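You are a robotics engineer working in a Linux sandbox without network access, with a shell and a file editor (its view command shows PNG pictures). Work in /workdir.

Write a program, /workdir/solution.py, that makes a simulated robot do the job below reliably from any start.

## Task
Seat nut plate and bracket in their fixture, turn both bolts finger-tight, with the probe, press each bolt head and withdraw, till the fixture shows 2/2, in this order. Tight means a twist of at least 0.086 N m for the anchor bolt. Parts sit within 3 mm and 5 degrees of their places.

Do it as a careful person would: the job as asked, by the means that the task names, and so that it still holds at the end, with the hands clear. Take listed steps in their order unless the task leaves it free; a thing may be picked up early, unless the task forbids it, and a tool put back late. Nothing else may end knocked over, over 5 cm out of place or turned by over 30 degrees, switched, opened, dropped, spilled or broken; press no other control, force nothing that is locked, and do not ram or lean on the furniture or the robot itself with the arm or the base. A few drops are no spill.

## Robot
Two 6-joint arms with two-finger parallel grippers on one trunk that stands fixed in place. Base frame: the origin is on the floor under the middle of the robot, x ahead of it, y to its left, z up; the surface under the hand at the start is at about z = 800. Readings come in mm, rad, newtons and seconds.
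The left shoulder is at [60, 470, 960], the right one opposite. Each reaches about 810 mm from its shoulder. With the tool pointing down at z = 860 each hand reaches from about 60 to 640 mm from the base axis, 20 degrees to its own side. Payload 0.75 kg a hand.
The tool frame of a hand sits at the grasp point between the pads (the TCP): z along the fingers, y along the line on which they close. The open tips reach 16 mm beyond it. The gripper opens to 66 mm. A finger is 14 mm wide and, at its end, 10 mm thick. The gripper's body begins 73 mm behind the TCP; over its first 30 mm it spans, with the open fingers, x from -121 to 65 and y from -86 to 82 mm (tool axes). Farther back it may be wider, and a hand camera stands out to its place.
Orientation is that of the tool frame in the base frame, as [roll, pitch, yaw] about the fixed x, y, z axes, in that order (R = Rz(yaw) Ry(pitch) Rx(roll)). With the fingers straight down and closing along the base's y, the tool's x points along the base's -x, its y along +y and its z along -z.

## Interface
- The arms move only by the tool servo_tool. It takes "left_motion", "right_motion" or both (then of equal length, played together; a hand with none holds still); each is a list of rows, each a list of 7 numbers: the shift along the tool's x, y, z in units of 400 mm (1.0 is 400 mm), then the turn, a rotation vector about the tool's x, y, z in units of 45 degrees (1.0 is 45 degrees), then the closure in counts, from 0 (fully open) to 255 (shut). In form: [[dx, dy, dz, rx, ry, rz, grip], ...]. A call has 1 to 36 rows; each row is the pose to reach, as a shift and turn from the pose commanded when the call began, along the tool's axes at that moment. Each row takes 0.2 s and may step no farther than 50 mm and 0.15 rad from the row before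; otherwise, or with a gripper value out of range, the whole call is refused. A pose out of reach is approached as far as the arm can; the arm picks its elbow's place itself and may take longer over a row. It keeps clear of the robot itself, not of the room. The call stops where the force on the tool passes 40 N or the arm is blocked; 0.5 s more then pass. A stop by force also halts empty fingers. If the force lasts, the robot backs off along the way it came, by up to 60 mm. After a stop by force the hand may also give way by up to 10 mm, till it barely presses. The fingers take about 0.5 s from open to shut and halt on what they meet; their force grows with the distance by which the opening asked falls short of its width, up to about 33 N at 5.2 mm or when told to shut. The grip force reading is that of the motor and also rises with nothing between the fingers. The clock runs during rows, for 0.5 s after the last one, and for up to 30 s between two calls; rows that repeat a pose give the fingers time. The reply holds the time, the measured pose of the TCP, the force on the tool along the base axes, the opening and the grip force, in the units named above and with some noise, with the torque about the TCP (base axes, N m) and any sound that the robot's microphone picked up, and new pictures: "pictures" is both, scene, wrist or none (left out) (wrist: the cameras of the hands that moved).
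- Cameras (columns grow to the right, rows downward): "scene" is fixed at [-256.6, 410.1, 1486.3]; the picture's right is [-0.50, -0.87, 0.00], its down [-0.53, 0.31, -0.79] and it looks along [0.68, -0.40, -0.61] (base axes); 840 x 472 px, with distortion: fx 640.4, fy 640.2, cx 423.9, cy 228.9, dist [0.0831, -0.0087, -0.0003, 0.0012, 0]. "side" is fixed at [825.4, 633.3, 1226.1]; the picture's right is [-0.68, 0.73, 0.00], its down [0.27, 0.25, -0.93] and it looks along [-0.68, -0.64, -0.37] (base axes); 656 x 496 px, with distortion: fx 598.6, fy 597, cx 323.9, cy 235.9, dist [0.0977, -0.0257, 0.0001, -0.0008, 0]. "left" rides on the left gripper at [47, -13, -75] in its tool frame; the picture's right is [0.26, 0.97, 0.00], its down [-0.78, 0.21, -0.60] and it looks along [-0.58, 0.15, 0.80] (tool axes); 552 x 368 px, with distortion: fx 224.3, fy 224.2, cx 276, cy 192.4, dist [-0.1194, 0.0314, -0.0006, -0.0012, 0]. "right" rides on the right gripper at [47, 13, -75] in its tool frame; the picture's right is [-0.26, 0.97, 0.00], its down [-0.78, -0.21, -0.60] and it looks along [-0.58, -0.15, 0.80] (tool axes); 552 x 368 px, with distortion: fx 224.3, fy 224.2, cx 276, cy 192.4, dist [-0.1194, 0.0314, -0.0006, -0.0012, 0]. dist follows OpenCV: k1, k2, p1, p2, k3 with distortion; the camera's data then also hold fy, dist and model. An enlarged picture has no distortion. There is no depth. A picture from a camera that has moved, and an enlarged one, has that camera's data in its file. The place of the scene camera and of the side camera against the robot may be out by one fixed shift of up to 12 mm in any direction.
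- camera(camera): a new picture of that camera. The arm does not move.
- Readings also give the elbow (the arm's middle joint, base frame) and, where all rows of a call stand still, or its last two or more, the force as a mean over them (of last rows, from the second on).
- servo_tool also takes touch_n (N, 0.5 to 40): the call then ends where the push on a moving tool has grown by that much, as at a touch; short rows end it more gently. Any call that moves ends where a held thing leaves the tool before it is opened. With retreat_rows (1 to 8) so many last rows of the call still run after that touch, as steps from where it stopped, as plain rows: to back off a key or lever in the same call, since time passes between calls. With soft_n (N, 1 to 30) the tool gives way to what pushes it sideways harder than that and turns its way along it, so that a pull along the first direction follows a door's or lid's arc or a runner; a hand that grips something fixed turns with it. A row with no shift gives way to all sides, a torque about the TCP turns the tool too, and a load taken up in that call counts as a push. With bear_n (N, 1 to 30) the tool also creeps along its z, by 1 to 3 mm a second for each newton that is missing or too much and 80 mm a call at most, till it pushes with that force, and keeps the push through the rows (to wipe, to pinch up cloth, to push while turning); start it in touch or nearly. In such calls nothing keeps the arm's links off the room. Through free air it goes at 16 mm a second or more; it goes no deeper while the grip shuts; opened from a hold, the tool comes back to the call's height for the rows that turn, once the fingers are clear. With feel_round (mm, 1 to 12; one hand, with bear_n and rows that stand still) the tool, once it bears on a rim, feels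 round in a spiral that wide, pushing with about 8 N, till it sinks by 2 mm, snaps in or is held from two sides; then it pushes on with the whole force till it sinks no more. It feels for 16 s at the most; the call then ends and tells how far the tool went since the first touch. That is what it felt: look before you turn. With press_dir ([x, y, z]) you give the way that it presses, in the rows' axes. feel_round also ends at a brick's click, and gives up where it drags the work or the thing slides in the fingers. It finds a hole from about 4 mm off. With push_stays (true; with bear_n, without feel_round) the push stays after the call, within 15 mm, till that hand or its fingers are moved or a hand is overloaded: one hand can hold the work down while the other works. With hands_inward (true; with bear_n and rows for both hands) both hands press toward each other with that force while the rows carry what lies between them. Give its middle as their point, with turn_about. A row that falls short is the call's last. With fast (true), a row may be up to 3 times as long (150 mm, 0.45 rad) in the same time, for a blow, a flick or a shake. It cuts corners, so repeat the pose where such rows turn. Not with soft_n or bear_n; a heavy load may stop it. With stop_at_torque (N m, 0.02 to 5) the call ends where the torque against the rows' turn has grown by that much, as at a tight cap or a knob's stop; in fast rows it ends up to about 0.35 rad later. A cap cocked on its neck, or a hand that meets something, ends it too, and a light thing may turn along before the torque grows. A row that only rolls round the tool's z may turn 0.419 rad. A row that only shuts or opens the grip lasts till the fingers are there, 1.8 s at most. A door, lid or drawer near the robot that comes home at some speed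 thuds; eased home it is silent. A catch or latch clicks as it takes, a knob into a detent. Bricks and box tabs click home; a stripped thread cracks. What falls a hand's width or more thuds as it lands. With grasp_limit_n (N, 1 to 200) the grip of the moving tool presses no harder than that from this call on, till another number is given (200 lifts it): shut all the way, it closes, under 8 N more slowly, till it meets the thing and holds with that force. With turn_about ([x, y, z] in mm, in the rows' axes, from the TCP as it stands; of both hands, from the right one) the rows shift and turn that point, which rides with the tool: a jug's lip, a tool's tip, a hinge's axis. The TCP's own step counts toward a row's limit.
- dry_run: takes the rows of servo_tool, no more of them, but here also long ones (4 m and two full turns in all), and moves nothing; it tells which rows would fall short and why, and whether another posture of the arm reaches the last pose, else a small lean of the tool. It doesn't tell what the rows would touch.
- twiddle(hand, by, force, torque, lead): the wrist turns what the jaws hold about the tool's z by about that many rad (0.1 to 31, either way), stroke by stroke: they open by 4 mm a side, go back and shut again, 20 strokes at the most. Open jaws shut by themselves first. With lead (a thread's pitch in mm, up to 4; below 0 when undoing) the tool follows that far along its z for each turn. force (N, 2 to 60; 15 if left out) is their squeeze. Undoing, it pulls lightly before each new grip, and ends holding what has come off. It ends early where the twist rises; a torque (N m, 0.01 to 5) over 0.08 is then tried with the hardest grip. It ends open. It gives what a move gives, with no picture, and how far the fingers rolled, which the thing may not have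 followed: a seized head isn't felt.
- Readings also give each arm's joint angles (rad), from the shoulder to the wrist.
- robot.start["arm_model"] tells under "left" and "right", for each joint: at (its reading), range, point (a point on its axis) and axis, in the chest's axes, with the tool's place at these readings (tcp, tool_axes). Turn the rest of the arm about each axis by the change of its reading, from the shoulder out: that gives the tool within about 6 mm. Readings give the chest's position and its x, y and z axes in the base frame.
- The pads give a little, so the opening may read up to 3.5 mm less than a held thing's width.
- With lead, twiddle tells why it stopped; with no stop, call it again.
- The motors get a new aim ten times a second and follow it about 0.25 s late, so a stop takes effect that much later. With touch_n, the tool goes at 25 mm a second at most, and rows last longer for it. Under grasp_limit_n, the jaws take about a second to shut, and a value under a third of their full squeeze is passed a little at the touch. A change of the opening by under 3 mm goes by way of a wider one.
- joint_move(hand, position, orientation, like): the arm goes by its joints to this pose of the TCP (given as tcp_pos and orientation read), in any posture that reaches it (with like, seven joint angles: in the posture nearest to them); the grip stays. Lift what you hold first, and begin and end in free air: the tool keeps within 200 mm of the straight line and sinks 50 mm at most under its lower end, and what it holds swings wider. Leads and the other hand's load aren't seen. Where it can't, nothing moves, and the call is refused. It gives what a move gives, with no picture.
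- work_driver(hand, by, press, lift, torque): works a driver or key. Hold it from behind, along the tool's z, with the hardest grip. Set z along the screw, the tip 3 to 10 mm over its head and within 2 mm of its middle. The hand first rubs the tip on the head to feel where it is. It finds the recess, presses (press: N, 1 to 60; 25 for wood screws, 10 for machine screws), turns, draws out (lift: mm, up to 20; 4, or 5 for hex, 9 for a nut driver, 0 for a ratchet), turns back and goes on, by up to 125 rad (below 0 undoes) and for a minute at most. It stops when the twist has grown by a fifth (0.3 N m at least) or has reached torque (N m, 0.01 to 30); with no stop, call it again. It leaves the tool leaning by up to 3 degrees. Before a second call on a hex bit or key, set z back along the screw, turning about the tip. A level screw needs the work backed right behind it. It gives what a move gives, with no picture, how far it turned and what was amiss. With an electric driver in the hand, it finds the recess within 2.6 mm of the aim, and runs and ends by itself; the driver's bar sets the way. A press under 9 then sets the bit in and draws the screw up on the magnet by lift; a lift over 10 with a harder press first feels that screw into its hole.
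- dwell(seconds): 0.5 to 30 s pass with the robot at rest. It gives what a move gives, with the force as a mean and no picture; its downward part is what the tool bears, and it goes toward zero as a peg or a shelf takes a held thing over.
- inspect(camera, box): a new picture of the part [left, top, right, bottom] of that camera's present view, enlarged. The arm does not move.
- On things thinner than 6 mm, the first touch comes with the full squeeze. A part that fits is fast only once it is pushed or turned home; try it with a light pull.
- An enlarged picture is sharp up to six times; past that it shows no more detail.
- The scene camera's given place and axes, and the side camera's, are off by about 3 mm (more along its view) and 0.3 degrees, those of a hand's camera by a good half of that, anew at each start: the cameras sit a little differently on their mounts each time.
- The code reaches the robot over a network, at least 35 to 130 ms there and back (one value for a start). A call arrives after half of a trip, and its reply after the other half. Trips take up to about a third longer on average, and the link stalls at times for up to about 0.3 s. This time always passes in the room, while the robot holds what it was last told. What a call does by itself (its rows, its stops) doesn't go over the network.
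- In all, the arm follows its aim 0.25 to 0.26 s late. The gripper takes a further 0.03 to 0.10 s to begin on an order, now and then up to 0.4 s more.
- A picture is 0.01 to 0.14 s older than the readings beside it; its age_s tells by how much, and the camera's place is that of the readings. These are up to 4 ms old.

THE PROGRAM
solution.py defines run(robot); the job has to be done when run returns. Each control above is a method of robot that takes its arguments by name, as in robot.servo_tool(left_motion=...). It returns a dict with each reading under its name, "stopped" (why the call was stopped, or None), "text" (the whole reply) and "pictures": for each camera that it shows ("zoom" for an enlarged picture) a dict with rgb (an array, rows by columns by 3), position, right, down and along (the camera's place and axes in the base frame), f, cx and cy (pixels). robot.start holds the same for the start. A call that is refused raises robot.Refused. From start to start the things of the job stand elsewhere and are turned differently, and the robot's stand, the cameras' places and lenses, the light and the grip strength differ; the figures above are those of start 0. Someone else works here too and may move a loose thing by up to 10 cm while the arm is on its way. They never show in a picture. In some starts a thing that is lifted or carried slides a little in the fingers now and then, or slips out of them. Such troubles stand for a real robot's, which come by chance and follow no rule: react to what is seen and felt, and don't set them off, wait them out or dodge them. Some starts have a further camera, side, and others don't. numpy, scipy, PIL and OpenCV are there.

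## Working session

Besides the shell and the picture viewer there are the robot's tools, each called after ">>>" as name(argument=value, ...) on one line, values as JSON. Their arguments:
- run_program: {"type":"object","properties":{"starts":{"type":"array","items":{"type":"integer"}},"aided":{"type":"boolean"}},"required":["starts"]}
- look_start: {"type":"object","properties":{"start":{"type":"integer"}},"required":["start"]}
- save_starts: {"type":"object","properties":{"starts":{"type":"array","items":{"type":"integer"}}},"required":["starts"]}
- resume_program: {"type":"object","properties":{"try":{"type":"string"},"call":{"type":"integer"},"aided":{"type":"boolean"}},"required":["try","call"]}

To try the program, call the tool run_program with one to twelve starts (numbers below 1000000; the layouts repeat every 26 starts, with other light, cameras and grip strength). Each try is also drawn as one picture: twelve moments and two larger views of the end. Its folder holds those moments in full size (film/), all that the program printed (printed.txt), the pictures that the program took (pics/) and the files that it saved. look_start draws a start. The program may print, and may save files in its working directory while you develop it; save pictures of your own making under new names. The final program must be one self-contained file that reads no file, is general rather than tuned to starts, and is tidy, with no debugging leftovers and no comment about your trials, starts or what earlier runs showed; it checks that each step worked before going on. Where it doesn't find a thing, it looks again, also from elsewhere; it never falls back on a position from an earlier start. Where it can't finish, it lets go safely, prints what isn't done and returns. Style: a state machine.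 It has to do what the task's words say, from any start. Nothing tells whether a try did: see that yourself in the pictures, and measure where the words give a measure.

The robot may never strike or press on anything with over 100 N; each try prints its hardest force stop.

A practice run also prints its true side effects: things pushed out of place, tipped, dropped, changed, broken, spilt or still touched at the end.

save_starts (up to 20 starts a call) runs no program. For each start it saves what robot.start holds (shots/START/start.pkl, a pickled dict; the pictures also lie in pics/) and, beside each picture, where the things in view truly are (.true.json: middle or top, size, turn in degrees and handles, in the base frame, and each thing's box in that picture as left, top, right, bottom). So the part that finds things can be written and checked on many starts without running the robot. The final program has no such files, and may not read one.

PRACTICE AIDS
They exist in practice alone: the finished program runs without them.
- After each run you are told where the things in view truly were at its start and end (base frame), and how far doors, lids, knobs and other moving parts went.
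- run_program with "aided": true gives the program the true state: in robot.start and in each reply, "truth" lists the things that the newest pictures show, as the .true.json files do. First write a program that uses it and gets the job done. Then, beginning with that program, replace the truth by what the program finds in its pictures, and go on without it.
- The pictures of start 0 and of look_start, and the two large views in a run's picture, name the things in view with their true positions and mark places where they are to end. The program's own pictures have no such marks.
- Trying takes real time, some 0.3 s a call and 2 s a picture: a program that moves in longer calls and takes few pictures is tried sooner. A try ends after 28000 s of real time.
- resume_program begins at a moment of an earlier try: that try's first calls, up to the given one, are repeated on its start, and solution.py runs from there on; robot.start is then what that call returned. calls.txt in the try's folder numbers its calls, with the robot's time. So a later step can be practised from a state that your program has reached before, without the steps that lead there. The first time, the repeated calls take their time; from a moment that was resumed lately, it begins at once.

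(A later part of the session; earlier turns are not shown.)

```bash
cd /workdir && ls && wc -l src/*.py solution.py && cat test11.py && cat prog.py && cat mk.py
```

```text
an1.py
an2.py
cover.py
dev.py
dimfit.py
dimview.py
ed.py
grid.py
hy.py
hy2.py
log.txt
m1.py
m10.py
m2.py
m3.py
m4.py
m5.py
m6.py
m7.py
m8.py
m9.py
mk.py
mkstate.py
mont.py
pics
piv2.py
pivtest.py
plantest.py
prog.py
pt2.py
pt3.py
pt4.py
pt5.py
rakeplan.py
reach.py
runs
scantest.py
shots
sm.py
solution.py
src
src_035
src_036
start0
state.py
summ.py
t1.py
t2.py
t3.py
t4.py
t5.py
test1.py
test10.py
test11.py
test2.py
test3.py
test4.py
test5.py
test6.py
test7.py
test8.py
test9.py
tools.py
v
    87 src/a_geometry.py
   113 src/b_shapes.py
    97 src/c_models.py
   233 src/d_view.py
    49 src/e_linkage.py
    75 src/f_belief.py
   216 src/g_arm.py
    59 src/h_eyes.py
   184 src/i_bench.py
   338 src/j_planner.py
   281 src/k_scout.py
   254 src/l_hands.py
   286 src/m_job.py
  2406 solution.py
  4678 total
import os
class Trial(Job):
    MODE=None
    def survey(self):
        nxt=Job.survey(self); b=self.bench; P=self.planner; mode,self.MODE=self.MODE,None
        def lay(t,tilt):
            places,costs=P.free_places(t,tilt); leg=P.direct(t,t.pose,places,costs); leg.interim=True
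            say('LAY',t.name,leg.cost); self.move(leg)
        if mode=='flat': lay(b.probe,88.5*DEG)
        if mode in('end','rake'):
            t=min(b.bolts,key=lambda t:t.middle[0]+tilt_of(t.pose)*-100)
            if tilt_of(t.pose)<.5: lay(t,BOLT_HEAD_UP)
            for k in range(2):
                if mode=='rake':
                    say('RAKE',t.middle); self.rake(t); self.locate(t)
                else:
                    keep,SPOTS[BOLT]=SPOTS[BOLT],[]
                    try: leg=P.aside(t,t.middle)
                    finally: SPOTS[BOLT]=keep
                    say('END',leg.cost); self.move(leg)
        return nxt
def test(robot):
    s=int(os.getcwd().split('start')[-1]) if 'start' in os.getcwd() else -1
    j=Trial(robot); j.MODE=MODES.get(s); say('MODE',s,j.MODE,os.getcwd()); j.carry_out()
MODES={59:'flat',64:'flat',66:'end',78:'end',60:'rake',62:'rake'}
import pickle,time,traceback
LOG=open('log.txt','w')
T0=time.time(); NSET=0
class Abort(BaseException): pass
def say(*a,**k):
    global NSET
    if a and isinstance(a[0],str) and a[0]=='STATE': a=a+('%.0f min'%((time.time()-T0)/60),)
    print(*a,file=LOG,flush=True,**k)
    NSET+=bool(a) and isinstance(a[0],str) and a[0]=='SETBACK'
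    if NSET>MAXSET or time.time()-T0>60*MAXMIN: raise Abort()
MAXSET,MAXMIN=6,85
np.set_printoptions(linewidth=200,suppress=True,precision=2)
def tw(t): return np.r_[t[:3],t[3:]/DEG].round(2)
class Spy:
    def __init__(s,r): s.r=r; s.start=r.start; s.Refused=r.Refused; s.n=0; s.truth=r.start.get('truth')
    known={}
    def watch(s,k):
        for x in s.truth or []:
            if x['name'] in ('nut plate','anchor bracket','probe','bolt block','anchor bolt'):
                old=s.known.setdefault(x['name'],[]); c=np.array(x['centre'])
                if not any(length(c-o)<6 for o in old): old.append(c); say('   ',s.n,'TRUTHNEW',x['name'],x['centre'],x['yaw'],x['tilt'])
    def __getattr__(s,k):
        def f(**kw):
            s.n+=1; r=getattr(s.r,k)(**kw); s.truth=r.get('truth',s.truth)
            s.watch(k)
            extra=[x for x in r['text'].split('\n') if not x.startswith(('left_','right_','chest','t:','taken','stops so far')) and 'joints allow' not in x and 'of its own' not in x]
            if extra: say('   ',s.n,k,'TEXT',extra)
            return r
        return f
SPY=None
def draw(view,items,text):
    im=view.rgb[:,:,::-1].copy()
    for n,(shape,pose) in enumerate(items):
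        for p in view.outline(shape,pose)[1]: cv2.circle(im,tuple(np.round(p*16).astype(int).tolist()),10,[(0,0,255),(0,200,0)][n],-1,cv2.LINE_AA,4)
    cv2.putText(im,text,(5,22),0,.7,(0,0,0),4); cv2.putText(im,text,(5,22),0,.7,(0,255,255),1)
    return im
_locate=View.locate; NAMES={FIXTURE:'fix',LOADED_FIXTURE:'fixL',PLATE:'plate',BRACKET:'bracket',BOLT:'bolt',PROBE:'probe',HOLDER:'holder',BLOCK:'block'}
def locate(v,shape,expected,doubt):
    f=_locate(v,shape,expected,doubt); n=NAMES.get(shape,'?')
    if QUIET: return f
    say('   ',SPY.n,'fit',n,'sup %.2f seen %.2f'%(f.support,f.seen),tw(twist_between(expected,f.pose)),'sd',tw(np.sqrt(np.diag(doubt))))
    cv2.imwrite('f%03d_%s.jpg'%(SPY.n,n),draw(v,[(shape,f.pose)],'%d %s %.2f'%(SPY.n,n,f.support)))
    return f
View.locate=locate
_settle=Arm.settle
def settle(a,target,point=(0,0,10),**k):
    n=SPY.n; m0=a.miss(target,point); r=_settle(a,target,point,**k); say('   ',SPY.n,'settle',SPY.n-n,tw(m0),'->',tw(a.miss(target,point)),'z %.1f'%a.pose[2,3],'F',a.force); return r
Arm.settle=settle
_gap=Arm.set_gap
def set_gap(a,gap,*p): _gap(a,gap,*p); say('   ',SPY.n,'gap asked %.1f got %.1f'%(gap,a.gap),*p)
Arm.set_gap=set_gap
def from_truth(H,truth):
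    b=H.bench; bolts=iter(b.bolts); rng=np.random.default_rng(0)
    for x in truth:
        t={'bracket fixture':b.fixture,'nut plate':b.plate,'anchor bracket':b.bracket,'probe':b.probe,'bolt block':b.block}.get(x['name']) or (next(bolts) if x['name']=='anchor bolt' else None)
        if t: b.set_down(t,shift(*x['centre'][:2],800)@turn(Z*(x['yaw']+90)*DEG),(2,2,.3),(.2,.2,20 if t.shape is BOLT else 1))
    b.set_down(b.holder,b.fixture.pose@shift(57.5,-190,0),1,.3)
def run(robot):
    global SPY
    SPY=Spy(robot)
    try: test(SPY)
    except Abort: print('ABORT')
    except Exception: LOG.write(traceback.format_exc()); LOG.flush(); print('EXC')
_play=Arm.play
def play(a,path,*p,**k):
    q0=a.joints.copy()
    try: _play(a,path,*p,**k)
    finally:
        if VERBOSE: say('     ',SPY.n,'play',len(path),'go',tw(twist_between(a.linkage.tool(q0),a.linkage.tool(path[-1])))[:3].round(1),'left',tw(twist_between(a.pose,a.linkage.tool(path[-1]))).round(1),'dq',((path[-1]-q0)*1000).round().astype(int),'e',((path[-1]-a.joints)*1000).round().astype(int),'F',a.force.round().astype(int))
Arm.play=play
VERBOSE=False

def EXAMINED(H,thing,looks,single,best):
    say('   ',SPY.n,'EXAM',thing.name,len(looks),'here',[round(f.merit,2) for f in looks[-1][1]],'both %.2f'%best.merit,'' if best.pose is None else '%s tilt %.1f'%(carry(best.pose,thing.shape.middle).round(1),tilt_of(best.pose)/DEG))
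    v,fits=looks[-1]; items=[(thing.shape,f.pose) for f in fits[:1]]+([(thing.shape,best.pose)] if best.pose is not None else [])
    cv2.imwrite('f%03d_exam.jpg'%SPY.n,draw(v,items,'%d %s %.2f %.2f'%(SPY.n,thing.name,fits[0].merit if fits else 0,best.merit)))
_agree=View.agree
def agree(v,*a):
    global QUIET
    QUIET=True
    try: return _agree(v,*a)
    finally: QUIET=False
View.agree=agree; QUIET=False
TN={'bracket':'anchor bracket','nut plate':'nut plate','probe':'probe','fixture':'bracket fixture','block':'bolt block','holder':'-'}
SEEN={}
def TRUTH(thing):
    xs=[x for x in SPY.truth or [] if x['name']==TN.get(thing.name,'anchor bolt')]
    near=thing.middle if thing.found else thing.last_seen
    xs.sort(key=lambda x:length(np.array(x['centre'])-near))
    return (xs[0]['centre'],xs[0]['yaw'],xs[0]['tilt']) if xs else None
_loc=Scout.locate
def s_locate(H,thing):
    if thing.rider is not None or thing.examined: return
    t=time.time(); n=SPY.n; _loc(H,thing); say('LOCATED',thing.name,thing.middle.round(1),'tilt %.1f'%(tilt_of(thing.pose)/DEG),'TRUE',TRUTH(thing),'%d calls %.0fs'%(SPY.n-n,time.time()-t))
Scout.locate=s_locate
_nl=Planner.next_leg
def nl(P,*a):
    pickle.dump(dict(things=[(t.name,t.pose if t.found else None,t.examined,t in P.bench.loose) for t in P.bench.things],arms=[(x.q,x.offsets) for x in P.arms],thing=a[0].name,goals=a[1],extra=a[2]),open('leg%03d.pkl'%SPY.n,'wb'))
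    t=time.time(); leg=_nl(P,*a); ln=lambda T:np.degrees(np.arccos(np.clip(-T[2,2],-1,1)))
    if leg.arm is None: say('LEG NONE','%.1fs'%(time.time()-t)); return leg
    say('LEG',leg.thing.name,leg.arm.side,'cost %.1f'%leg.cost,'interim' if leg.interim else '','w',leg.grasp.width,'at',leg.grasp.hold[:3,3].round(),'lean %.0f/%.0f'%(ln(leg.thing.pose@leg.grasp.hold),ln(leg.goal@leg.grasp.hold)),'%.1fs'%(time.time()-t)); return leg
Planner.next_leg=nl

_ef=Planner.end_for
def ef(P,thing,*a):
    g=_ef(P,thing,*a); say('   ENDFOR',thing.name,'NONE' if g is None else (g[:3,3]-P.bench.fixture.pose[:3,3]).round(),'hold',inverse(thing.local)[:3,3].round(1),'tilt %.1f'%(tilt_of(thing.pose)/DEG)); return g
Planner.end_for=ef
import sys
from tools import src
names=sys.argv[1] if len(sys.argv)>1 else ''
open('solution.py','w').write(src(*names)+''.join('\n'+open(f).read() for f in sys.argv[2:]))
```

>>> run_program(starts=[59,64,66,78,60,62,52,55,56,57,61,65], aided=true)

```text
start 59: the program ran to its end; ended at 388 s after 124 calls; force stops 0; side effects: none; picture: runs/037_start59/film.png
truly, at the start (base frame, mm): nut plate middle [290.0, 150.0, 807.0], turned -119.0 degrees; anchor bracket middle [425.0, 177.0, 819.0], turned -80.0 degrees; anchor bolt middle [460.0, -270.0, 813.0], turned -118.0 degrees; anchor bolt middle [470.0, -161.0, 813.0], turned 127.0 degrees; probe middle [474.0, -98.0, 890.0], turned 59.0 degrees; bracket fixture middle [358.0, -60.0, 844.0], turned -90.0 degrees; bolt block middle [305.0, -250.0, 811.0], turned -90.0 degrees; left nest clamp middle [605.0, 181.0, 882.0], turned to 0.0 degrees (shut 0.0, open 100.0); alignment pin middle [545.0, 250.0, 827.0], turned -70.0 degrees; right bench drawer middle [390.0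, -100.0, 677.0], slid to 0.0 (shut 0.0, open 330.0); alignment pin middle [545.0, 285.0, 827.0], turned -90.0 degrees; right nest clamp middle [605.0, -301.0, 882.0], turned to 0.0 degrees (shut 0.0, open 100.0); seat pan middle [629.0, -60.0, 843.0], turned -90.0 degrees
truly, at the end (base frame, mm): nut plate middle [290.0, 150.0, 807.0], turned -119.0 degrees; anchor bracket middle [425.0, 177.0, 819.0], turned -80.0 degrees; anchor bolt middle [460.0, -270.0, 813.0], turned -118.0 degrees; anchor bolt middle [470.0, -161.0, 813.0], turned 127.0 degrees; probe middle [355.0, 356.0, 817.0], turned 180.0 degrees; bracket fixture middle [358.0, -60.0, 844.0], turned -90.0 degrees; shop rag middle [373.0, -492.0, 801.0]; bolt block middle [305.0, -250.0, 811.0], turned -90.0 degrees; direction switch middle [614.0, 690.0, 1075.0], slid to 0.0 (shut 0.0, open 12.0); battery pack middle [620.0, 720.0, 1119.0], turned -90.0 degrees; flange bolt middle [545.0, 410.0, 826.0], turned -67.0 degrees; flange bolt middle [545.0, 455.0, 826.0], turned -90.0 degrees; flange bolt middle [545.0, 365.0, 826.0], turned -44.0 degrees; right nest clamp middle [605.0, -301.0, 882.0], turned to 0.0 degrees (shut 0.0, open 100.0); flange bolt middle [580.0, 410.0, 826.0], turned 2.0 degrees; flange bolt middle [580.0, 455.0, 826.0], turned -21.0 degrees
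truly, parts that move: left nest clamp turns from 0 (shut) to 100 (open) degrees: 0 at the start, 0 to 0 on the way, 0 at the end; right bench drawer slides from 0 (shut) to 330 (open) mm: 0 at the start, 0 to 0 on the way, 0 at the end; right nest clamp turns from 0 (shut) to 100 (open) degrees: 0 at the start, 0 to 0 on the way, 0 at the end; direction switch slides from 0 (shut) to 12 (open) mm: 0 at the start, 0 to 0 on the way, 0 at the end; test bolt turns from 0 (shut) to 790 (open) degrees: 0 at the start, 0 to 0 on the way, 0 at the end
ABORT

start 64: the program ran to its end; ended at 1349 s after 631 calls; force stops 0; side effects: none; picture: runs/037_start64/film.png
truly, at the start (base frame, mm): nut plate middle [306.0, 177.0, 807.0], turned 41.0 degrees; anchor bracket middle [419.0, 253.0, 819.0], turned 83.0 degrees; anchor bolt middle [258.0, -123.0, 813.0], turned 134.0 degrees; anchor bolt middle [319.0, -304.0, 813.0], turned 45.0 degrees; probe middle [379.0, -309.0, 890.0], turned 23.0 degrees; bracket fixture middle [358.0, -10.0, 844.0], turned -90.0 degrees; bolt block middle [305.0, -200.0, 811.0], turned -90.0 degrees; shop rag middle [373.0, -442.0, 801.0]; right nest clamp middle [605.0, -251.0, 882.0], turned to 0.0 degrees (shut 0.0, open 100.0); left nest clamp middle [605.0, 231.0, 882.0], turned to 0.0 degrees (shut 0.0, open 100.0); right bench drawer middle [390.0, -50.0, 677.0], slid to 0.0 (shut 0.0, open 330.0); alignment pin middle [545.0, 300.0, 827.0], turned -70.0 degrees; seat pan middle [629.0, -10.0, 843.0], turned -90.0 degrees; alignment pin middle [545.0, 335.0, 827.0], turned -90.0 degrees
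truly, at the end (base frame, mm): nut plate middle [340.0, -9.0, 819.0], turned -90.0 degrees; anchor bracket middle [347.0, -9.0, 845.0], turned -90.0 degrees; anchor bolt middle [340.0, 21.0, 827.0], turned 179.0 degrees; anchor bolt middle [340.0, -39.0, 827.0], turned -42.0 degrees; probe middle [416.0, -199.0, 898.0], turned 10.0 degrees; bracket fixture middle [358.0, -10.0, 844.0], turned -90.0 degrees; shop rag middle [373.0, -442.0, 801.0]; flange bolt middle [545.0, 460.0, 826.0], turned -67.0 degrees; flange bolt middle [545.0, 415.0, 826.0], turned -44.0 degrees; bolt block middle [305.0, -200.0, 811.0], turned -90.0 degrees; flange bolt middle [580.0, 460.0, 826.0], turned 2.0 degrees; flange bolt middle [580.0, 505.0, 826.0], turned -21.0 degrees; flange bolt middle [580.0, 415.0, 826.0], turned 25.0 degrees; alignment pin middle [545.0, 335.0, 827.0], turned -90.0 degrees; bolt tray middle [580.0, 460.0, 818.0], turned -90.0 degrees; alignment pin middle [545.0, 300.0, 827.0], turned -70.0 degrees
truly, parts that move: right nest clamp turns from 0 (shut) to 100 (open) degrees: 0 at the start, 0 to 0 on the way, 0 at the end; left nest clamp turns from 0 (shut) to 100 (open) degrees: 0 at the start, 0 to 0 on the way, 0 at the end; right bench drawer slides from 0 (shut) to 330 (open) mm: 0 at the start, 0 to 0 on the way, 0 at the end
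The job is done.

start 66: the program ran to its end; ended at 1846 s after 690 calls; force stops 0; side effects: none; picture: runs/037_start66/film.png
truly, at the start (base frame, mm): nut plate middle [308.0, 349.0, 807.0], turned -112.0 degrees; anchor bracket middle [417.0, 396.0, 819.0], turned 107.0 degrees; anchor bolt middle [253.0, 160.0, 813.0], turned 20.0 degrees; anchor bolt middle [452.0, 4.0, 813.0], turned -130.0 degrees; probe middle [465.0, 63.0, 890.0], turned -162.0 degrees; bracket fixture middle [358.0, 140.0, 844.0], turned -90.0 degrees; shop rag middle [373.0, -292.0, 801.0]; battery charger plug middle [740.0, -380.0, 940.0], turned -90.0 degrees; battery charger middle [660.0, -340.0, 823.0], turned -90.0 degrees; left nest clamp middle [605.0, 381.0, 882.0], turned to 0.0 degrees (shut 0.0, open 100.0); alignment pin middle [545.0, 450.0, 827.0], turned -70.0 degrees; battery charger cord middle [710.0, -375.0, 828.0]; alignment pin middle [545.0, 485.0, 827.0], turned -90.0 degrees; flange bolt middle [545.0, 565.0, 826.0], turned -44.0 degrees; flange bolt middle [545.0, 610.0, 826.0], turned -67.0 degrees; flange bolt middle [580.0, 565.0, 826.0], turned 25.0 degrees
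truly, at the end (base frame, mm): nut plate middle [319.0, 265.0, 807.0], turned -176.0 degrees; anchor bracket middle [398.0, 396.0, 819.0], turned 151.0 degrees; anchor bolt middle [275.0, 158.0, 811.0], turned 88.0 degrees; anchor bolt middle [452.0, 4.0, 813.0], turned -130.0 degrees; probe middle [325.0, 559.0, 890.0], turned -108.0 degrees; bracket fixture middle [358.0, 140.0, 844.0], turned -90.0 degrees; left nest clamp middle [605.0, 381.0, 882.0], turned to 0.0 degrees (shut 0.0, open 100.0); alignment pin middle [545.0, 450.0, 827.0], turned -70.0 degrees; alignment pin middle [545.0, 485.0, 827.0], turned -90.0 degrees; seat pan middle [629.0, 140.0, 843.0], turned -90.0 degrees; shop rag middle [373.0, -292.0, 801.0]; flange bolt middle [545.0, 565.0, 826.0], turned -44.0 degrees; flange bolt middle [580.0, 565.0, 826.0], turned 25.0 degrees; flange bolt middle [545.0, 610.0, 826.0], turned -67.0 degrees; flange bolt middle [580.0, 610.0, 826.0], turned 2.0 degrees; bolt tray middle [580.0, 610.0, 818.0], turned -90.0 degrees
truly, parts that move: left nest clamp turns from 0 (shut) to 100 (open) degrees: 0 at the start, 0 to 0 on the way, 0 at the end; right nest clamp turns from 0 (shut) to 100 (open) degrees: 0 at the start, 0 to 0 on the way, 0 at the end; right bench drawer slides from 0 (shut) to 330 (open) mm: 0 at the start, 0 to 0 on the way, 0 at the end
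ABORT

start 78: the program ran to its end; ended at 600 s after 183 calls; force stops 4, the hardest at 40 N; side effects: none; picture: runs/037_start78/film.png
truly, at the start (base frame, mm): nut plate middle [358.0, 317.0, 807.0], turned -150.0 degrees; anchor bracket middle [468.0, 298.0, 819.0], turned -97.0 degrees; anchor bolt middle [328.0, -121.0, 813.0], turned -2.0 degrees; anchor bolt middle [259.0, 26.0, 811.0], turned 131.0 degrees; probe middle [456.0, 145.0, 890.0], turned -64.0 degrees; bracket fixture middle [358.0, 140.0, 844.0], turned -90.0 degrees; bolt block middle [305.0, -50.0, 811.0], turned -90.0 degrees; left nest clamp middle [605.0, 381.0, 882.0], turned to 0.0 degrees (shut 0.0, open 100.0); alignment pin middle [545.0, 450.0, 827.0], turned -70.0 degrees; alignment pin middle [545.0, 485.0, 827.0], turned -90.0 degrees; flange bolt middle [545.0, 565.0, 826.0], turned -44.0 degrees; right nest clamp middle [605.0, -101.0, 882.0], turned to 0.0 degrees (shut 0.0, open 100.0); flange bolt middle [580.0, 565.0, 826.0], turned 25.0 degrees; shop rag middle [373.0, -292.0, 801.0]; flange bolt middle [545.0, 610.0, 826.0], turned -67.0 degrees; flange bolt middle [580.0, 610.0, 826.0], turned 2.0 degrees
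truly, at the end (base frame, mm): nut plate middle [358.0, 317.0, 807.0], turned -150.0 degrees; anchor bracket middle [468.0, 298.0, 819.0], turned -97.0 degrees; anchor bolt middle [328.0, -121.0, 813.0], turned -2.0 degrees; anchor bolt middle [469.0, 561.0, 811.0], turned -179.0 degrees; probe middle [456.0, 145.0, 890.0], turned -64.0 degrees; bracket fixture middle [358.0, 140.0, 844.0], turned -90.0 degrees; flange bolt middle [545.0, 565.0, 826.0], turned -44.0 degrees; flange bolt middle [545.0, 610.0, 826.0], turned -67.0 degrees; flange bolt middle [580.0, 565.0, 826.0], turned 25.0 degrees; flange bolt middle [580.0, 610.0, 826.0], turned 2.0 degrees; flange bolt middle [545.0, 655.0, 826.0], turned -90.0 degrees; flange bolt middle [580.0, 655.0, 826.0], turned -21.0 degrees; flange bolt middle [615.0, 610.0, 826.0], turned 71.0 degrees; bolt tray middle [580.0, 610.0, 818.0], turned -90.0 degrees; alignment pin middle [545.0, 485.0, 827.0], turned -90.0 degrees; flange bolt middle [615.0, 655.0, 826.0], turned 48.0 degrees
truly, parts that move: left nest clamp turns from 0 (shut) to 100 (open) degrees: 0 at the start, 0 to 0 on the way, 0 at the end; right nest clamp turns from 0 (shut) to 100 (open) degrees: 0 at the start, 0 to 0 on the way, 0 at the end; right bench drawer slides from 0 (shut) to 330 (open) mm: 0 at the start, 0 to 0 on the way, 0 at the end
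ABORT

start 60: the program ran to its end; ended at 310 s after 119 calls; force stops 0; side effects: none; picture: runs/037_start60/film.png
truly, at the start (base frame, mm): nut plate middle [464.0, 53.0, 807.0], turned -68.0 degrees; anchor bracket middle [439.0, 385.0, 819.0], turned -122.0 degrees; anchor bolt middle [347.0, -28.0, 813.0], turned 18.0 degrees; anchor bolt middle [311.0, -172.0, 813.0], turned 66.0 degrees; probe middle [365.0, -121.0, 890.0], turned 139.0 degrees; bracket fixture middle [358.0, 140.0, 844.0], turned -90.0 degrees; bolt block middle [305.0, -50.0, 811.0], turned -90.0 degrees; shop rag middle [373.0, -292.0, 801.0]; right nest clamp middle [605.0, -101.0, 882.0], turned to 0.0 degrees (shut 0.0, open 100.0); seat pan middle [630.0, 140.0, 843.0], turned -90.0 degrees; right bench drawer middle [390.0, 100.0, 677.0], slid to 0.0 (shut 0.0, open 330.0); left nest clamp middle [605.0, 381.0, 882.0], turned to 0.0 degrees (shut 0.0, open 100.0); alignment pin middle [545.0, 450.0, 827.0], turned -70.0 degrees; battery pack middle [700.0, -230.0, 826.0], turned -90.0 degrees
truly, at the end (base frame, mm): nut plate middle [464.0, 53.0, 807.0], turned -68.0 degrees; anchor bracket middle [439.0, 385.0, 819.0], turned -122.0 degrees; anchor bolt middle [347.0, -28.0, 813.0], turned 18.0 degrees; anchor bolt middle [311.0, -172.0, 813.0], turned 66.0 degrees; probe middle [365.0, -121.0, 890.0], turned 139.0 degrees; bracket fixture middle [358.0, 140.0, 844.0], turned -90.0 degrees; flange bolt middle [545.0, 610.0, 826.0], turned -67.0 degrees; flange bolt middle [545.0, 655.0, 826.0], turned -90.0 degrees; shop rag middle [373.0, -292.0, 801.0]; flange bolt middle [545.0, 565.0, 826.0], turned -44.0 degrees; flange bolt middle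 [580.0, 610.0, 826.0], turned 2.0 degrees; flange bolt middle [580.0, 655.0, 826.0], turned -21.0 degrees; flange bolt middle [580.0, 565.0, 826.0], turned 25.0 degrees; bolt tray middle [580.0, 610.0, 818.0], turned -90.0 degrees; flange bolt middle [615.0, 610.0, 826.0], turned 71.0 degrees; flange bolt middle [615.0, 655.0, 826.0], turned 48.0 degrees
truly, parts that move: right nest clamp turns from 0 (shut) to 100 (open) degrees: 0 at the start, 0 to 0 on the way, 0 at the end; right bench drawer slides from 0 (shut) to 330 (open) mm: 0 at the start, 0 to 0 on the way, 0 at the end; left nest clamp turns from 0 (shut) to 100 (open) degrees: 0 at the start, 0 to 0 on the way, 0 at the end
ABORT

start 62: the program ran to its end; ended at 1013 s after 310 calls; force stops 0; side effects: none; picture: runs/037_start62/film.png
truly, at the start (base frame, mm): nut plate middle [332.0, 404.0, 807.0], turned 28.0 degrees; anchor bracket middle [449.0, 494.0, 819.0], turned -98.0 degrees; anchor bolt middle [462.0, 229.0, 813.0], turned 103.0 degrees; anchor bolt middle [366.0, 96.0, 813.0], turned -75.0 degrees; probe middle [307.0, -63.0, 890.0], turned -99.0 degrees; bracket fixture middle [358.0, 240.0, 844.0], turned -90.0 degrees; bolt block middle [305.0, 50.0, 811.0], turned -90.0 degrees; shop rag middle [373.0, -192.0, 801.0]; right nest clamp middle [605.0, -1.0, 882.0], turned to 0.0 degrees (shut 0.0, open 100.0); left nest clamp middle [605.0, 481.0, 882.0], turned to 0.0 degrees (shut 0.0, open 100.0); alignment pin middle [545.0, 550.0, 827.0], turned -70.0 degrees; alignment pin middle [545.0, 585.0, 827.0], turned -90.0 degrees; right bench drawer middle [390.0, 200.0, 677.0], slid to 0.0 (shut 0.0, open 330.0); seat pan middle [630.0, 240.0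, 843.0], turned -90.0 degrees
truly, at the end (base frame, mm): nut plate middle [340.0, 240.0, 819.0], turned -89.0 degrees; anchor bracket middle [348.0, 240.0, 845.0], turned -90.0 degrees; anchor bolt middle [462.0, 229.0, 813.0], turned 103.0 degrees; anchor bolt middle [334.0, 664.0, 811.0], turned -58.0 degrees; probe middle [307.0, -63.0, 890.0], turned -99.0 degrees; bracket fixture middle [358.0, 240.0, 844.0], turned -90.0 degrees; flange bolt middle [545.0, 710.0, 826.0], turned -67.0 degrees; flange bolt middle [545.0, 665.0, 826.0], turned -44.0 degrees; flange bolt middle [545.0, 755.0, 826.0], turned -90.0 degrees; flange bolt middle [580.0, 710.0, 826.0], turned 2.0 degrees; flange bolt middle [580.0, 665.0, 826.0], turned 25.0 degrees; flange bolt middle [580.0, 755.0, 826.0], turned -21.0 degrees; bolt tray middle [580.0, 710.0, 818.0], turned -90.0 degrees; alignment pin middle [545.0, 585.0, 827.0], turned -90.0 degrees; flange bolt middle [615.0, 710.0, 826.0], turned 71.0 degrees; flange bolt middle [615.0, 755.0, 826.0], turned 48.0 degrees
truly, parts that move: right nest clamp turns from 0 (shut) to 100 (open) degrees: 0 at the start, 0 to 0 on the way, 0 at the end; left nest clamp turns from 0 (shut) to 100 (open) degrees: 0 at the start, 0 to 0 on the way, 0 at the end; right bench drawer slides from 0 (shut) to 330 (open) mm: 0 at the start, 0 to 0 on the way, 0 at the end
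ABORT

start 52: the program ran to its end; ended at 2454 s after 647 calls; force stops 0; side effects: none; picture: runs/037_start52/film.png
truly, at the start (base frame, mm): nut plate middle [358.0, 317.0, 807.0], turned -150.0 degrees; anchor bracket middle [468.0, 298.0, 819.0], turned -97.0 degrees; anchor bolt middle [328.0, -121.0, 813.0], turned -2.0 degrees; anchor bolt middle [259.0, 26.0, 811.0], turned 131.0 degrees; probe middle [456.0, 145.0, 890.0], turned -64.0 degrees; bracket fixture middle [358.0, 140.0, 844.0], turned -90.0 degrees; bolt block middle [305.0, -50.0, 811.0], turned -90.0 degrees; left nest clamp middle [605.0, 381.0, 882.0], turned to 0.0 degrees (shut 0.0, open 100.0); alignment pin middle [545.0, 450.0, 827.0], turned -70.0 degrees; alignment pin middle [545.0, 485.0, 827.0], turned -90.0 degrees; flange bolt middle [545.0, 565.0, 826.0], turned -44.0 degrees; right nest clamp middle [605.0, -101.0, 882.0], turned to 0.0 degrees (shut 0.0, open 100.0); flange bolt middle [580.0, 565.0, 826.0], turned 25.0 degrees; shop rag middle [373.0, -292.0, 801.0]; right bench drawer middle [390.0, 100.0, 677.0], slid to 0.0 (shut 0.0, open 330.0); bolt tray middle [580.0, 610.0, 818.0], turned -90.0 degrees
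truly, at the end (base frame, mm): nut plate middle [340.0, 140.0, 819.0], turned 91.0 degrees; anchor bracket middle [498.0, 277.0, 827.0], turned -94.0 degrees; anchor bolt middle [328.0, -121.0, 813.0], turned -2.0 degrees; anchor bolt middle [259.0, 26.0, 811.0], turned 131.0 degrees; probe middle [323.0, 519.0, 890.0], turned -42.0 degrees; bracket fixture middle [358.0, 140.0, 844.0], turned -90.0 degrees; bolt block middle [305.0, -50.0, 811.0], turned -90.0 degrees; right nest clamp middle [605.0, -101.0, 882.0], turned to 0.0 degrees (shut 0.0, open 100.0); seat pan middle [630.0, 140.0, 843.0], turned -90.0 degrees; shop rag middle [373.0, -292.0, 801.0]; right bench drawer middle [390.0, 100.0, 677.0], slid to 0.0 (shut 0.0, open 330.0); battery pack middle [700.0, -230.0, 826.0], turned -90.0 degrees
truly, parts that move: left nest clamp turns from 0 (shut) to 100 (open) degrees: 0 at the start, 0 to 0 on the way, 0 at the end; right nest clamp turns from 0 (shut) to 100 (open) degrees: 0 at the start, 0 to 0 on the way, 0 at the end; right bench drawer slides from 0 (shut) to 330 (open) mm: 0 at the start, 0 to 0 on the way, 0 at the end
ABORT

start 55: the program ran to its end; ended at 1312 s after 612 calls; force stops 0; side effects: none; picture: runs/037_start55/film.png
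truly, at the start (base frame, mm): nut plate middle [260.0, 138.0, 807.0], turned 106.0 degrees; anchor bracket middle [338.0, 328.0, 819.0], turned 48.0 degrees; anchor bolt middle [443.0, -50.0, 813.0], turned 125.0 degrees; anchor bolt middle [263.0, -73.0, 813.0], turned 119.0 degrees; probe middle [472.0, 143.0, 890.0], turned 96.0 degrees; bracket fixture middle [358.0, 40.0, 844.0], turned -90.0 degrees; left nest clamp middle [605.0, 281.0, 882.0], turned to 0.0 degrees (shut 0.0, open 100.0); bolt block middle [305.0, -150.0, 811.0], turned -90.0 degrees; alignment pin middle [545.0, 350.0, 827.0], turned -70.0 degrees; alignment pin middle [545.0, 385.0, 827.0], turned -90.0 degrees; flange bolt middle [545.0, 465.0, 826.0], turned -44.0 degrees; flange bolt middle [580.0, 465.0, 826.0], turned 25.0 degrees; flange bolt middle [545.0, 510.0, 826.0], turned -67.0 degrees; flange bolt middle [580.0, 510.0, 826.0], turned 2.0 degrees; bolt tray middle [580.0, 510.0, 818.0], turned -90.0 degrees; flange bolt middle [615.0, 510.0, 826.0], turned 71.0 degrees
truly, at the end (base frame, mm): nut plate middle [340.0, 40.0, 819.0], turned 89.0 degrees; anchor bracket middle [347.0, 40.0, 845.0], turned -90.0 degrees; anchor bolt middle [340.0, 70.0, 827.0], turned 73.0 degrees; anchor bolt middle [340.0, 10.0, 827.0], turned 71.0 degrees; probe middle [416.0, -150.0, 898.0], turned 11.0 degrees; bracket fixture middle [358.0, 40.0, 844.0], turned -90.0 degrees; shop rag middle [373.0, -392.0, 801.0]; flange bolt middle [545.0, 465.0, 826.0], turned -44.0 degrees; flange bolt middle [545.0, 510.0, 826.0], turned -67.0 degrees; flange bolt middle [545.0, 555.0, 826.0], turned -90.0 degrees; alignment pin middle [545.0, 385.0, 827.0], turned -90.0 degrees; flange bolt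 middle [580.0, 465.0, 826.0], turned 25.0 degrees; flange bolt middle [580.0, 510.0, 826.0], turned 2.0 degrees; alignment pin middle [545.0, 350.0, 827.0], turned -70.0 degrees; flange bolt middle [580.0, 555.0, 826.0], turned -21.0 degrees; bolt tray middle [580.0, 510.0, 818.0], turned -90.0 degrees
truly, parts that move: left nest clamp turns from 0 (shut) to 100 (open) degrees: 0 at the start, 0 to 0 on the way, 0 at the end; right nest clamp turns from 0 (shut) to 100 (open) degrees: 0 at the start, 0 to 0 on the way, 0 at the end; right bench drawer slides from 0 (shut) to 330 (open) mm: 0 at the start, 0 to 0 on the way, 0 at the end; direction switch slides from 0 (shut) to 12 (open) mm: 0 at the start, 0 to 0 on the way, 0 at the end; test bolt turns from 0 (shut) to 790 (open) degrees: 0 at the start, 0 to 0 on the way, 0 at the end
The job is done.

start 56: the program ran to its end; ended at 1204 s after 583 calls; force stops 0; side effects: none; picture: runs/037_start56/film.png
truly, at the start (base frame, mm): nut plate middle [286.0, 319.0, 807.0], turned -140.0 degrees; anchor bracket middle [422.0, 347.0, 819.0], turned -121.0 degrees; anchor bolt middle [349.0, -42.0, 813.0], turned 124.0 degrees; anchor bolt middle [249.0, -2.0, 813.0], turned 80.0 degrees; probe middle [465.0, -19.0, 890.0], turned -140.0 degrees; bracket fixture middle [358.0, 90.0, 844.0], turned -90.0 degrees; bolt block middle [305.0, -100.0, 811.0], turned -90.0 degrees; right nest clamp middle [605.0, -151.0, 882.0], turned to 0.0 degrees (shut 0.0, open 100.0); right bench drawer middle [390.0, 50.0, 677.0], slid to 0.0 (shut 0.0, open 330.0); left nest clamp middle [605.0, 331.0, 882.0], turned to 0.0 degrees (shut 0.0, open 100.0); shop rag middle [373.0, -342.0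, 801.0]; seat pan middle [630.0, 90.0, 843.0], turned -90.0 degrees; alignment pin middle [545.0, 400.0, 827.0], turned -70.0 degrees
truly, at the end (base frame, mm): nut plate middle [340.0, 90.0, 819.0], turned 90.0 degrees; anchor bracket middle [347.0, 90.0, 845.0], turned -90.0 degrees; anchor bolt middle [340.0, 60.0, 827.0], turned 158.0 degrees; anchor bolt middle [340.0, 120.0, 827.0], turned 54.0 degrees; probe middle [414.0, -101.0, 898.0], turned -163.0 degrees; bracket fixture middle [358.0, 90.0, 844.0], turned -90.0 degrees; shop rag middle [373.0, -342.0, 801.0]; alignment pin middle [545.0, 435.0, 827.0], turned -90.0 degrees; alignment pin middle [545.0, 400.0, 827.0], turned -70.0 degrees; flange bolt middle [580.0, 560.0, 826.0], turned 2.0 degrees; left nest clamp middle [605.0, 331.0, 882.0], turned to 0.0 degrees (shut 0.0, open 100.0); bolt tray middle [580.0, 560.0, 818.0], turned -90.0 degrees; flange bolt middle [615.0, 605.0, 826.0], turned 48.0 degrees
truly, parts that move: right nest clamp turns from 0 (shut) to 100 (open) degrees: 0 at the start, 0 to 0 on the way, 0 at the end; right bench drawer slides from 0 (shut) to 330 (open) mm: 0 at the start, 0 to 0 on the way, 0 at the end; left nest clamp turns from 0 (shut) to 100 (open) degrees: 0 at the start, 0 to 0 on the way, 0 at the end; test bolt turns from 0 (shut) to 790 (open) degrees: 0 at the start, 0 to 0 on the way, 0 at the end
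The job is done.

start 57: the program ran to its end; ended at 1317 s after 633 calls; force stops 0; side effects: none; picture: runs/037_start57/film.png
truly, at the start (base frame, mm): nut plate middle [281.0, 253.0, 807.0], turned 145.0 degrees; anchor bracket middle [403.0, 257.0, 819.0], turned -110.0 degrees; anchor bolt middle [363.0, -206.0, 813.0], turned -82.0 degrees; anchor bolt middle [298.0, -229.0, 813.0], turned -167.0 degrees; probe middle [273.0, 60.0, 890.0], turned -43.0 degrees; bracket fixture middle [358.0, 40.0, 844.0], turned -90.0 degrees; bolt block middle [305.0, -150.0, 811.0], turned -90.0 degrees; left nest clamp middle [605.0, 281.0, 882.0], turned to 0.0 degrees (shut 0.0, open 100.0); alignment pin middle [545.0, 350.0, 827.0], turned -70.0 degrees; seat pan middle [630.0, 40.0, 843.0], turned -90.0 degrees; right nest clamp middle [605.0, -201.0, 882.0], turned to 0.0 degrees (shut 0.0, open 100.0); right bench drawer middle [390.0, 0.0, 677.0], slid to 0.0 (shut 0.0, open 330.0); alignment pin middle [545.0, 385.0, 827.0], turned -90.0 degrees; shop rag middle [373.0, -392.0, 801.0]
truly, at the end (base frame, mm): nut plate middle [340.0, 40.0, 819.0], turned 90.0 degrees; anchor bracket middle [347.0, 40.0, 845.0], turned -90.0 degrees; anchor bolt middle [341.0, 70.0, 827.0], turned -58.0 degrees; anchor bolt middle [340.0, 10.0, 827.0], turned -142.0 degrees; probe middle [416.0, -151.0, 898.0], turned -132.0 degrees; bracket fixture middle [358.0, 40.0, 844.0], turned -90.0 degrees; shop rag middle [373.0, -392.0, 801.0]; flange bolt middle [545.0, 465.0, 826.0], turned -44.0 degrees; flange bolt middle [545.0, 510.0, 826.0], turned -67.0 degrees; flange bolt middle [545.0, 555.0, 826.0], turned -90.0 degrees; alignment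 pin middle [545.0, 385.0, 827.0], turned -90.0 degrees; flange bolt middle [580.0, 465.0, 826.0], turned 25.0 degrees; flange bolt middle [580.0, 510.0, 826.0], turned 2.0 degrees; alignment pin middle [545.0, 350.0, 827.0], turned -70.0 degrees; flange bolt middle [580.0, 555.0, 826.0], turned -21.0 degrees; bolt tray middle [580.0, 510.0, 818.0], turned -90.0 degrees
truly, parts that move: left nest clamp turns from 0 (shut) to 100 (open) degrees: 0 at the start, 0 to 0 on the way, 0 at the end; right nest clamp turns from 0 (shut) to 100 (open) degrees: 0 at the start, 0 to 0 on the way, 0 at the end; right bench drawer slides from 0 (shut) to 330 (open) mm: 0 at the start, 0 to 0 on the way, 0 at the end
The job is done.

start 61: the program ran to its end; ended at 1342 s after 614 calls; force stops 0; side effects: none; picture: runs/037_start61/film.png
truly, at the start (base frame, mm): nut plate middle [268.0, 202.0, 807.0], turned -83.0 degrees; anchor bracket middle [430.0, 368.0, 819.0], turned -103.0 degrees; anchor bolt middle [474.0, 122.0, 813.0], turned -17.0 degrees; anchor bolt middle [366.0, -65.0, 813.0], turned 150.0 degrees; probe middle [305.0, -189.0, 890.0], turned 141.0 degrees; bracket fixture middle [358.0, 90.0, 844.0], turned -90.0 degrees; bolt block middle [305.0, -100.0, 811.0], turned -90.0 degrees; left nest clamp middle [605.0, 331.0, 882.0], turned to 0.0 degrees (shut 0.0, open 100.0); alignment pin middle [545.0, 400.0, 827.0], turned -70.0 degrees; alignment pin middle [545.0, 435.0, 827.0], turned -90.0 degrees; right nest clamp middle [605.0, -151.0, 882.0], turned to 0.0 degrees (shut 0.0, open 100.0); shop rag middle [373.0, -342.0, 801.0]; seat pan middle [630.0, 90.0, 843.0], turned -90.0 degrees; flange bolt middle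 [545.0, 515.0, 826.0], turned -44.0 degrees; flange bolt middle [580.0, 515.0, 826.0], turned 25.0 degrees; right bench drawer middle [390.0, 50.0, 677.0], slid to 0.0 (shut 0.0, open 330.0)
truly, at the end (base frame, mm): nut plate middle [340.0, 90.0, 819.0], turned -91.0 degrees; anchor bracket middle [347.0, 90.0, 845.0], turned -90.0 degrees; anchor bolt middle [340.0, 120.0, 827.0], turned -80.0 degrees; anchor bolt middle [340.0, 60.0, 827.0], turned 81.0 degrees; probe middle [416.0, -101.0, 898.0], turned 138.0 degrees; bracket fixture middle [358.0, 90.0, 844.0], turned -90.0 degrees; shop rag middle [373.0, -342.0, 801.0]; flange bolt middle [545.0, 515.0, 826.0], turned -44.0 degrees; alignment pin middle [545.0, 435.0, 827.0], turned -90.0 degrees; alignment pin middle [545.0, 400.0, 827.0], turned -70.0 degrees; flange bolt middle [580.0, 515.0, 826.0], turned 25.0 degrees; flange bolt middle [580.0, 560.0, 826.0], turned 2.0 degrees; left nest clamp middle [605.0, 331.0, 882.0], turned to 0.0 degrees (shut 0.0, open 100.0); bolt tray middle [580.0, 560.0, 818.0], turned -90.0 degrees; flange bolt middle [580.0, 605.0, 826.0], turned -21.0 degrees; flange bolt middle [615.0, 605.0, 826.0], turned 48.0 degrees
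truly, parts that move: left nest clamp turns from 0 (shut) to 100 (open) degrees: 0 at the start, 0 to 0 on the way, 0 at the end; right nest clamp turns from 0 (shut) to 100 (open) degrees: 0 at the start, 0 to 0 on the way, 0 at the end; right bench drawer slides from 0 (shut) to 330 (open) mm: 0 at the start, 0 to 0 on the way, 0 at the end; test bolt turns from 0 (shut) to 790 (open) degrees: 0 at the start, 0 to 0 on the way, 0 at the end
The job is done.

start 65: the program ran to its end; ended at 1499 s after 700 calls; force stops 0; side effects: none; picture: runs/037_start65/film.png
truly, at the start (base frame, mm): nut plate middle [415.0, 304.0, 807.0], turned 72.0 degrees; anchor bracket middle [518.0, 231.0, 819.0], turned -94.0 degrees; anchor bolt middle [531.0, -104.0, 813.0], turned -48.0 degrees; anchor bolt middle [440.0, 140.0, 813.0], turned 109.0 degrees; probe middle [488.0, -281.0, 890.0], turned 40.0 degrees; bracket fixture middle [458.0, -10.0, 844.0], turned -90.0 degrees; bolt block middle [405.0, -200.0, 811.0], turned -90.0 degrees; right bench drawer middle [490.0, -50.0, 677.0], slid to 0.0 (shut 0.0, open 330.0); shop rag middle [473.0, -442.0, 801.0]; left nest clamp middle [705.0, 231.0, 882.0], turned to 0.0 degrees (shut 0.0, open 100.0); alignment pin middle [645.0, 300.0, 827.0], turned -70.0 degrees; right nest clamp middle [705.0, -251.0, 882.0], turned to 0.0 degrees (shut 0.0, open 100.0); alignment pin middle [645.0, 335.0, 827.0], turned -90.0 degrees
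truly, at the end (base frame, mm): nut plate middle [440.0, -10.0, 819.0], turned 90.0 degrees; anchor bracket middle [447.0, -10.0, 845.0], turned -90.0 degrees; anchor bolt middle [440.0, -40.0, 827.0], turned -91.0 degrees; anchor bolt middle [440.0, 20.0, 827.0], turned 22.0 degrees; probe middle [515.0, -199.0, 898.0], turned 69.0 degrees; bracket fixture middle [458.0, -10.0, 844.0], turned -90.0 degrees; shop rag middle [473.0, -442.0, 801.0]; bolt block middle [405.0, -200.0, 811.0], turned -90.0 degrees; flange bolt middle [645.0, 460.0, 826.0], turned -67.0 degrees; flange bolt middle [645.0, 415.0, 826.0], turned -44.0 degrees
truly, parts that move: right bench drawer slides from 0 (shut) to 330 (open) mm: 0 at the start, 0 to 0 on the way, 0 at the end; left nest clamp turns from 0 (shut) to 100 (open) degrees: 0 at the start, 0 to 0 on the way, 0 at the end; right nest clamp turns from 0 (shut) to 100 (open) degrees: 0 at the start, 0 to 0 on the way, 0 at the end
The job is done.
```

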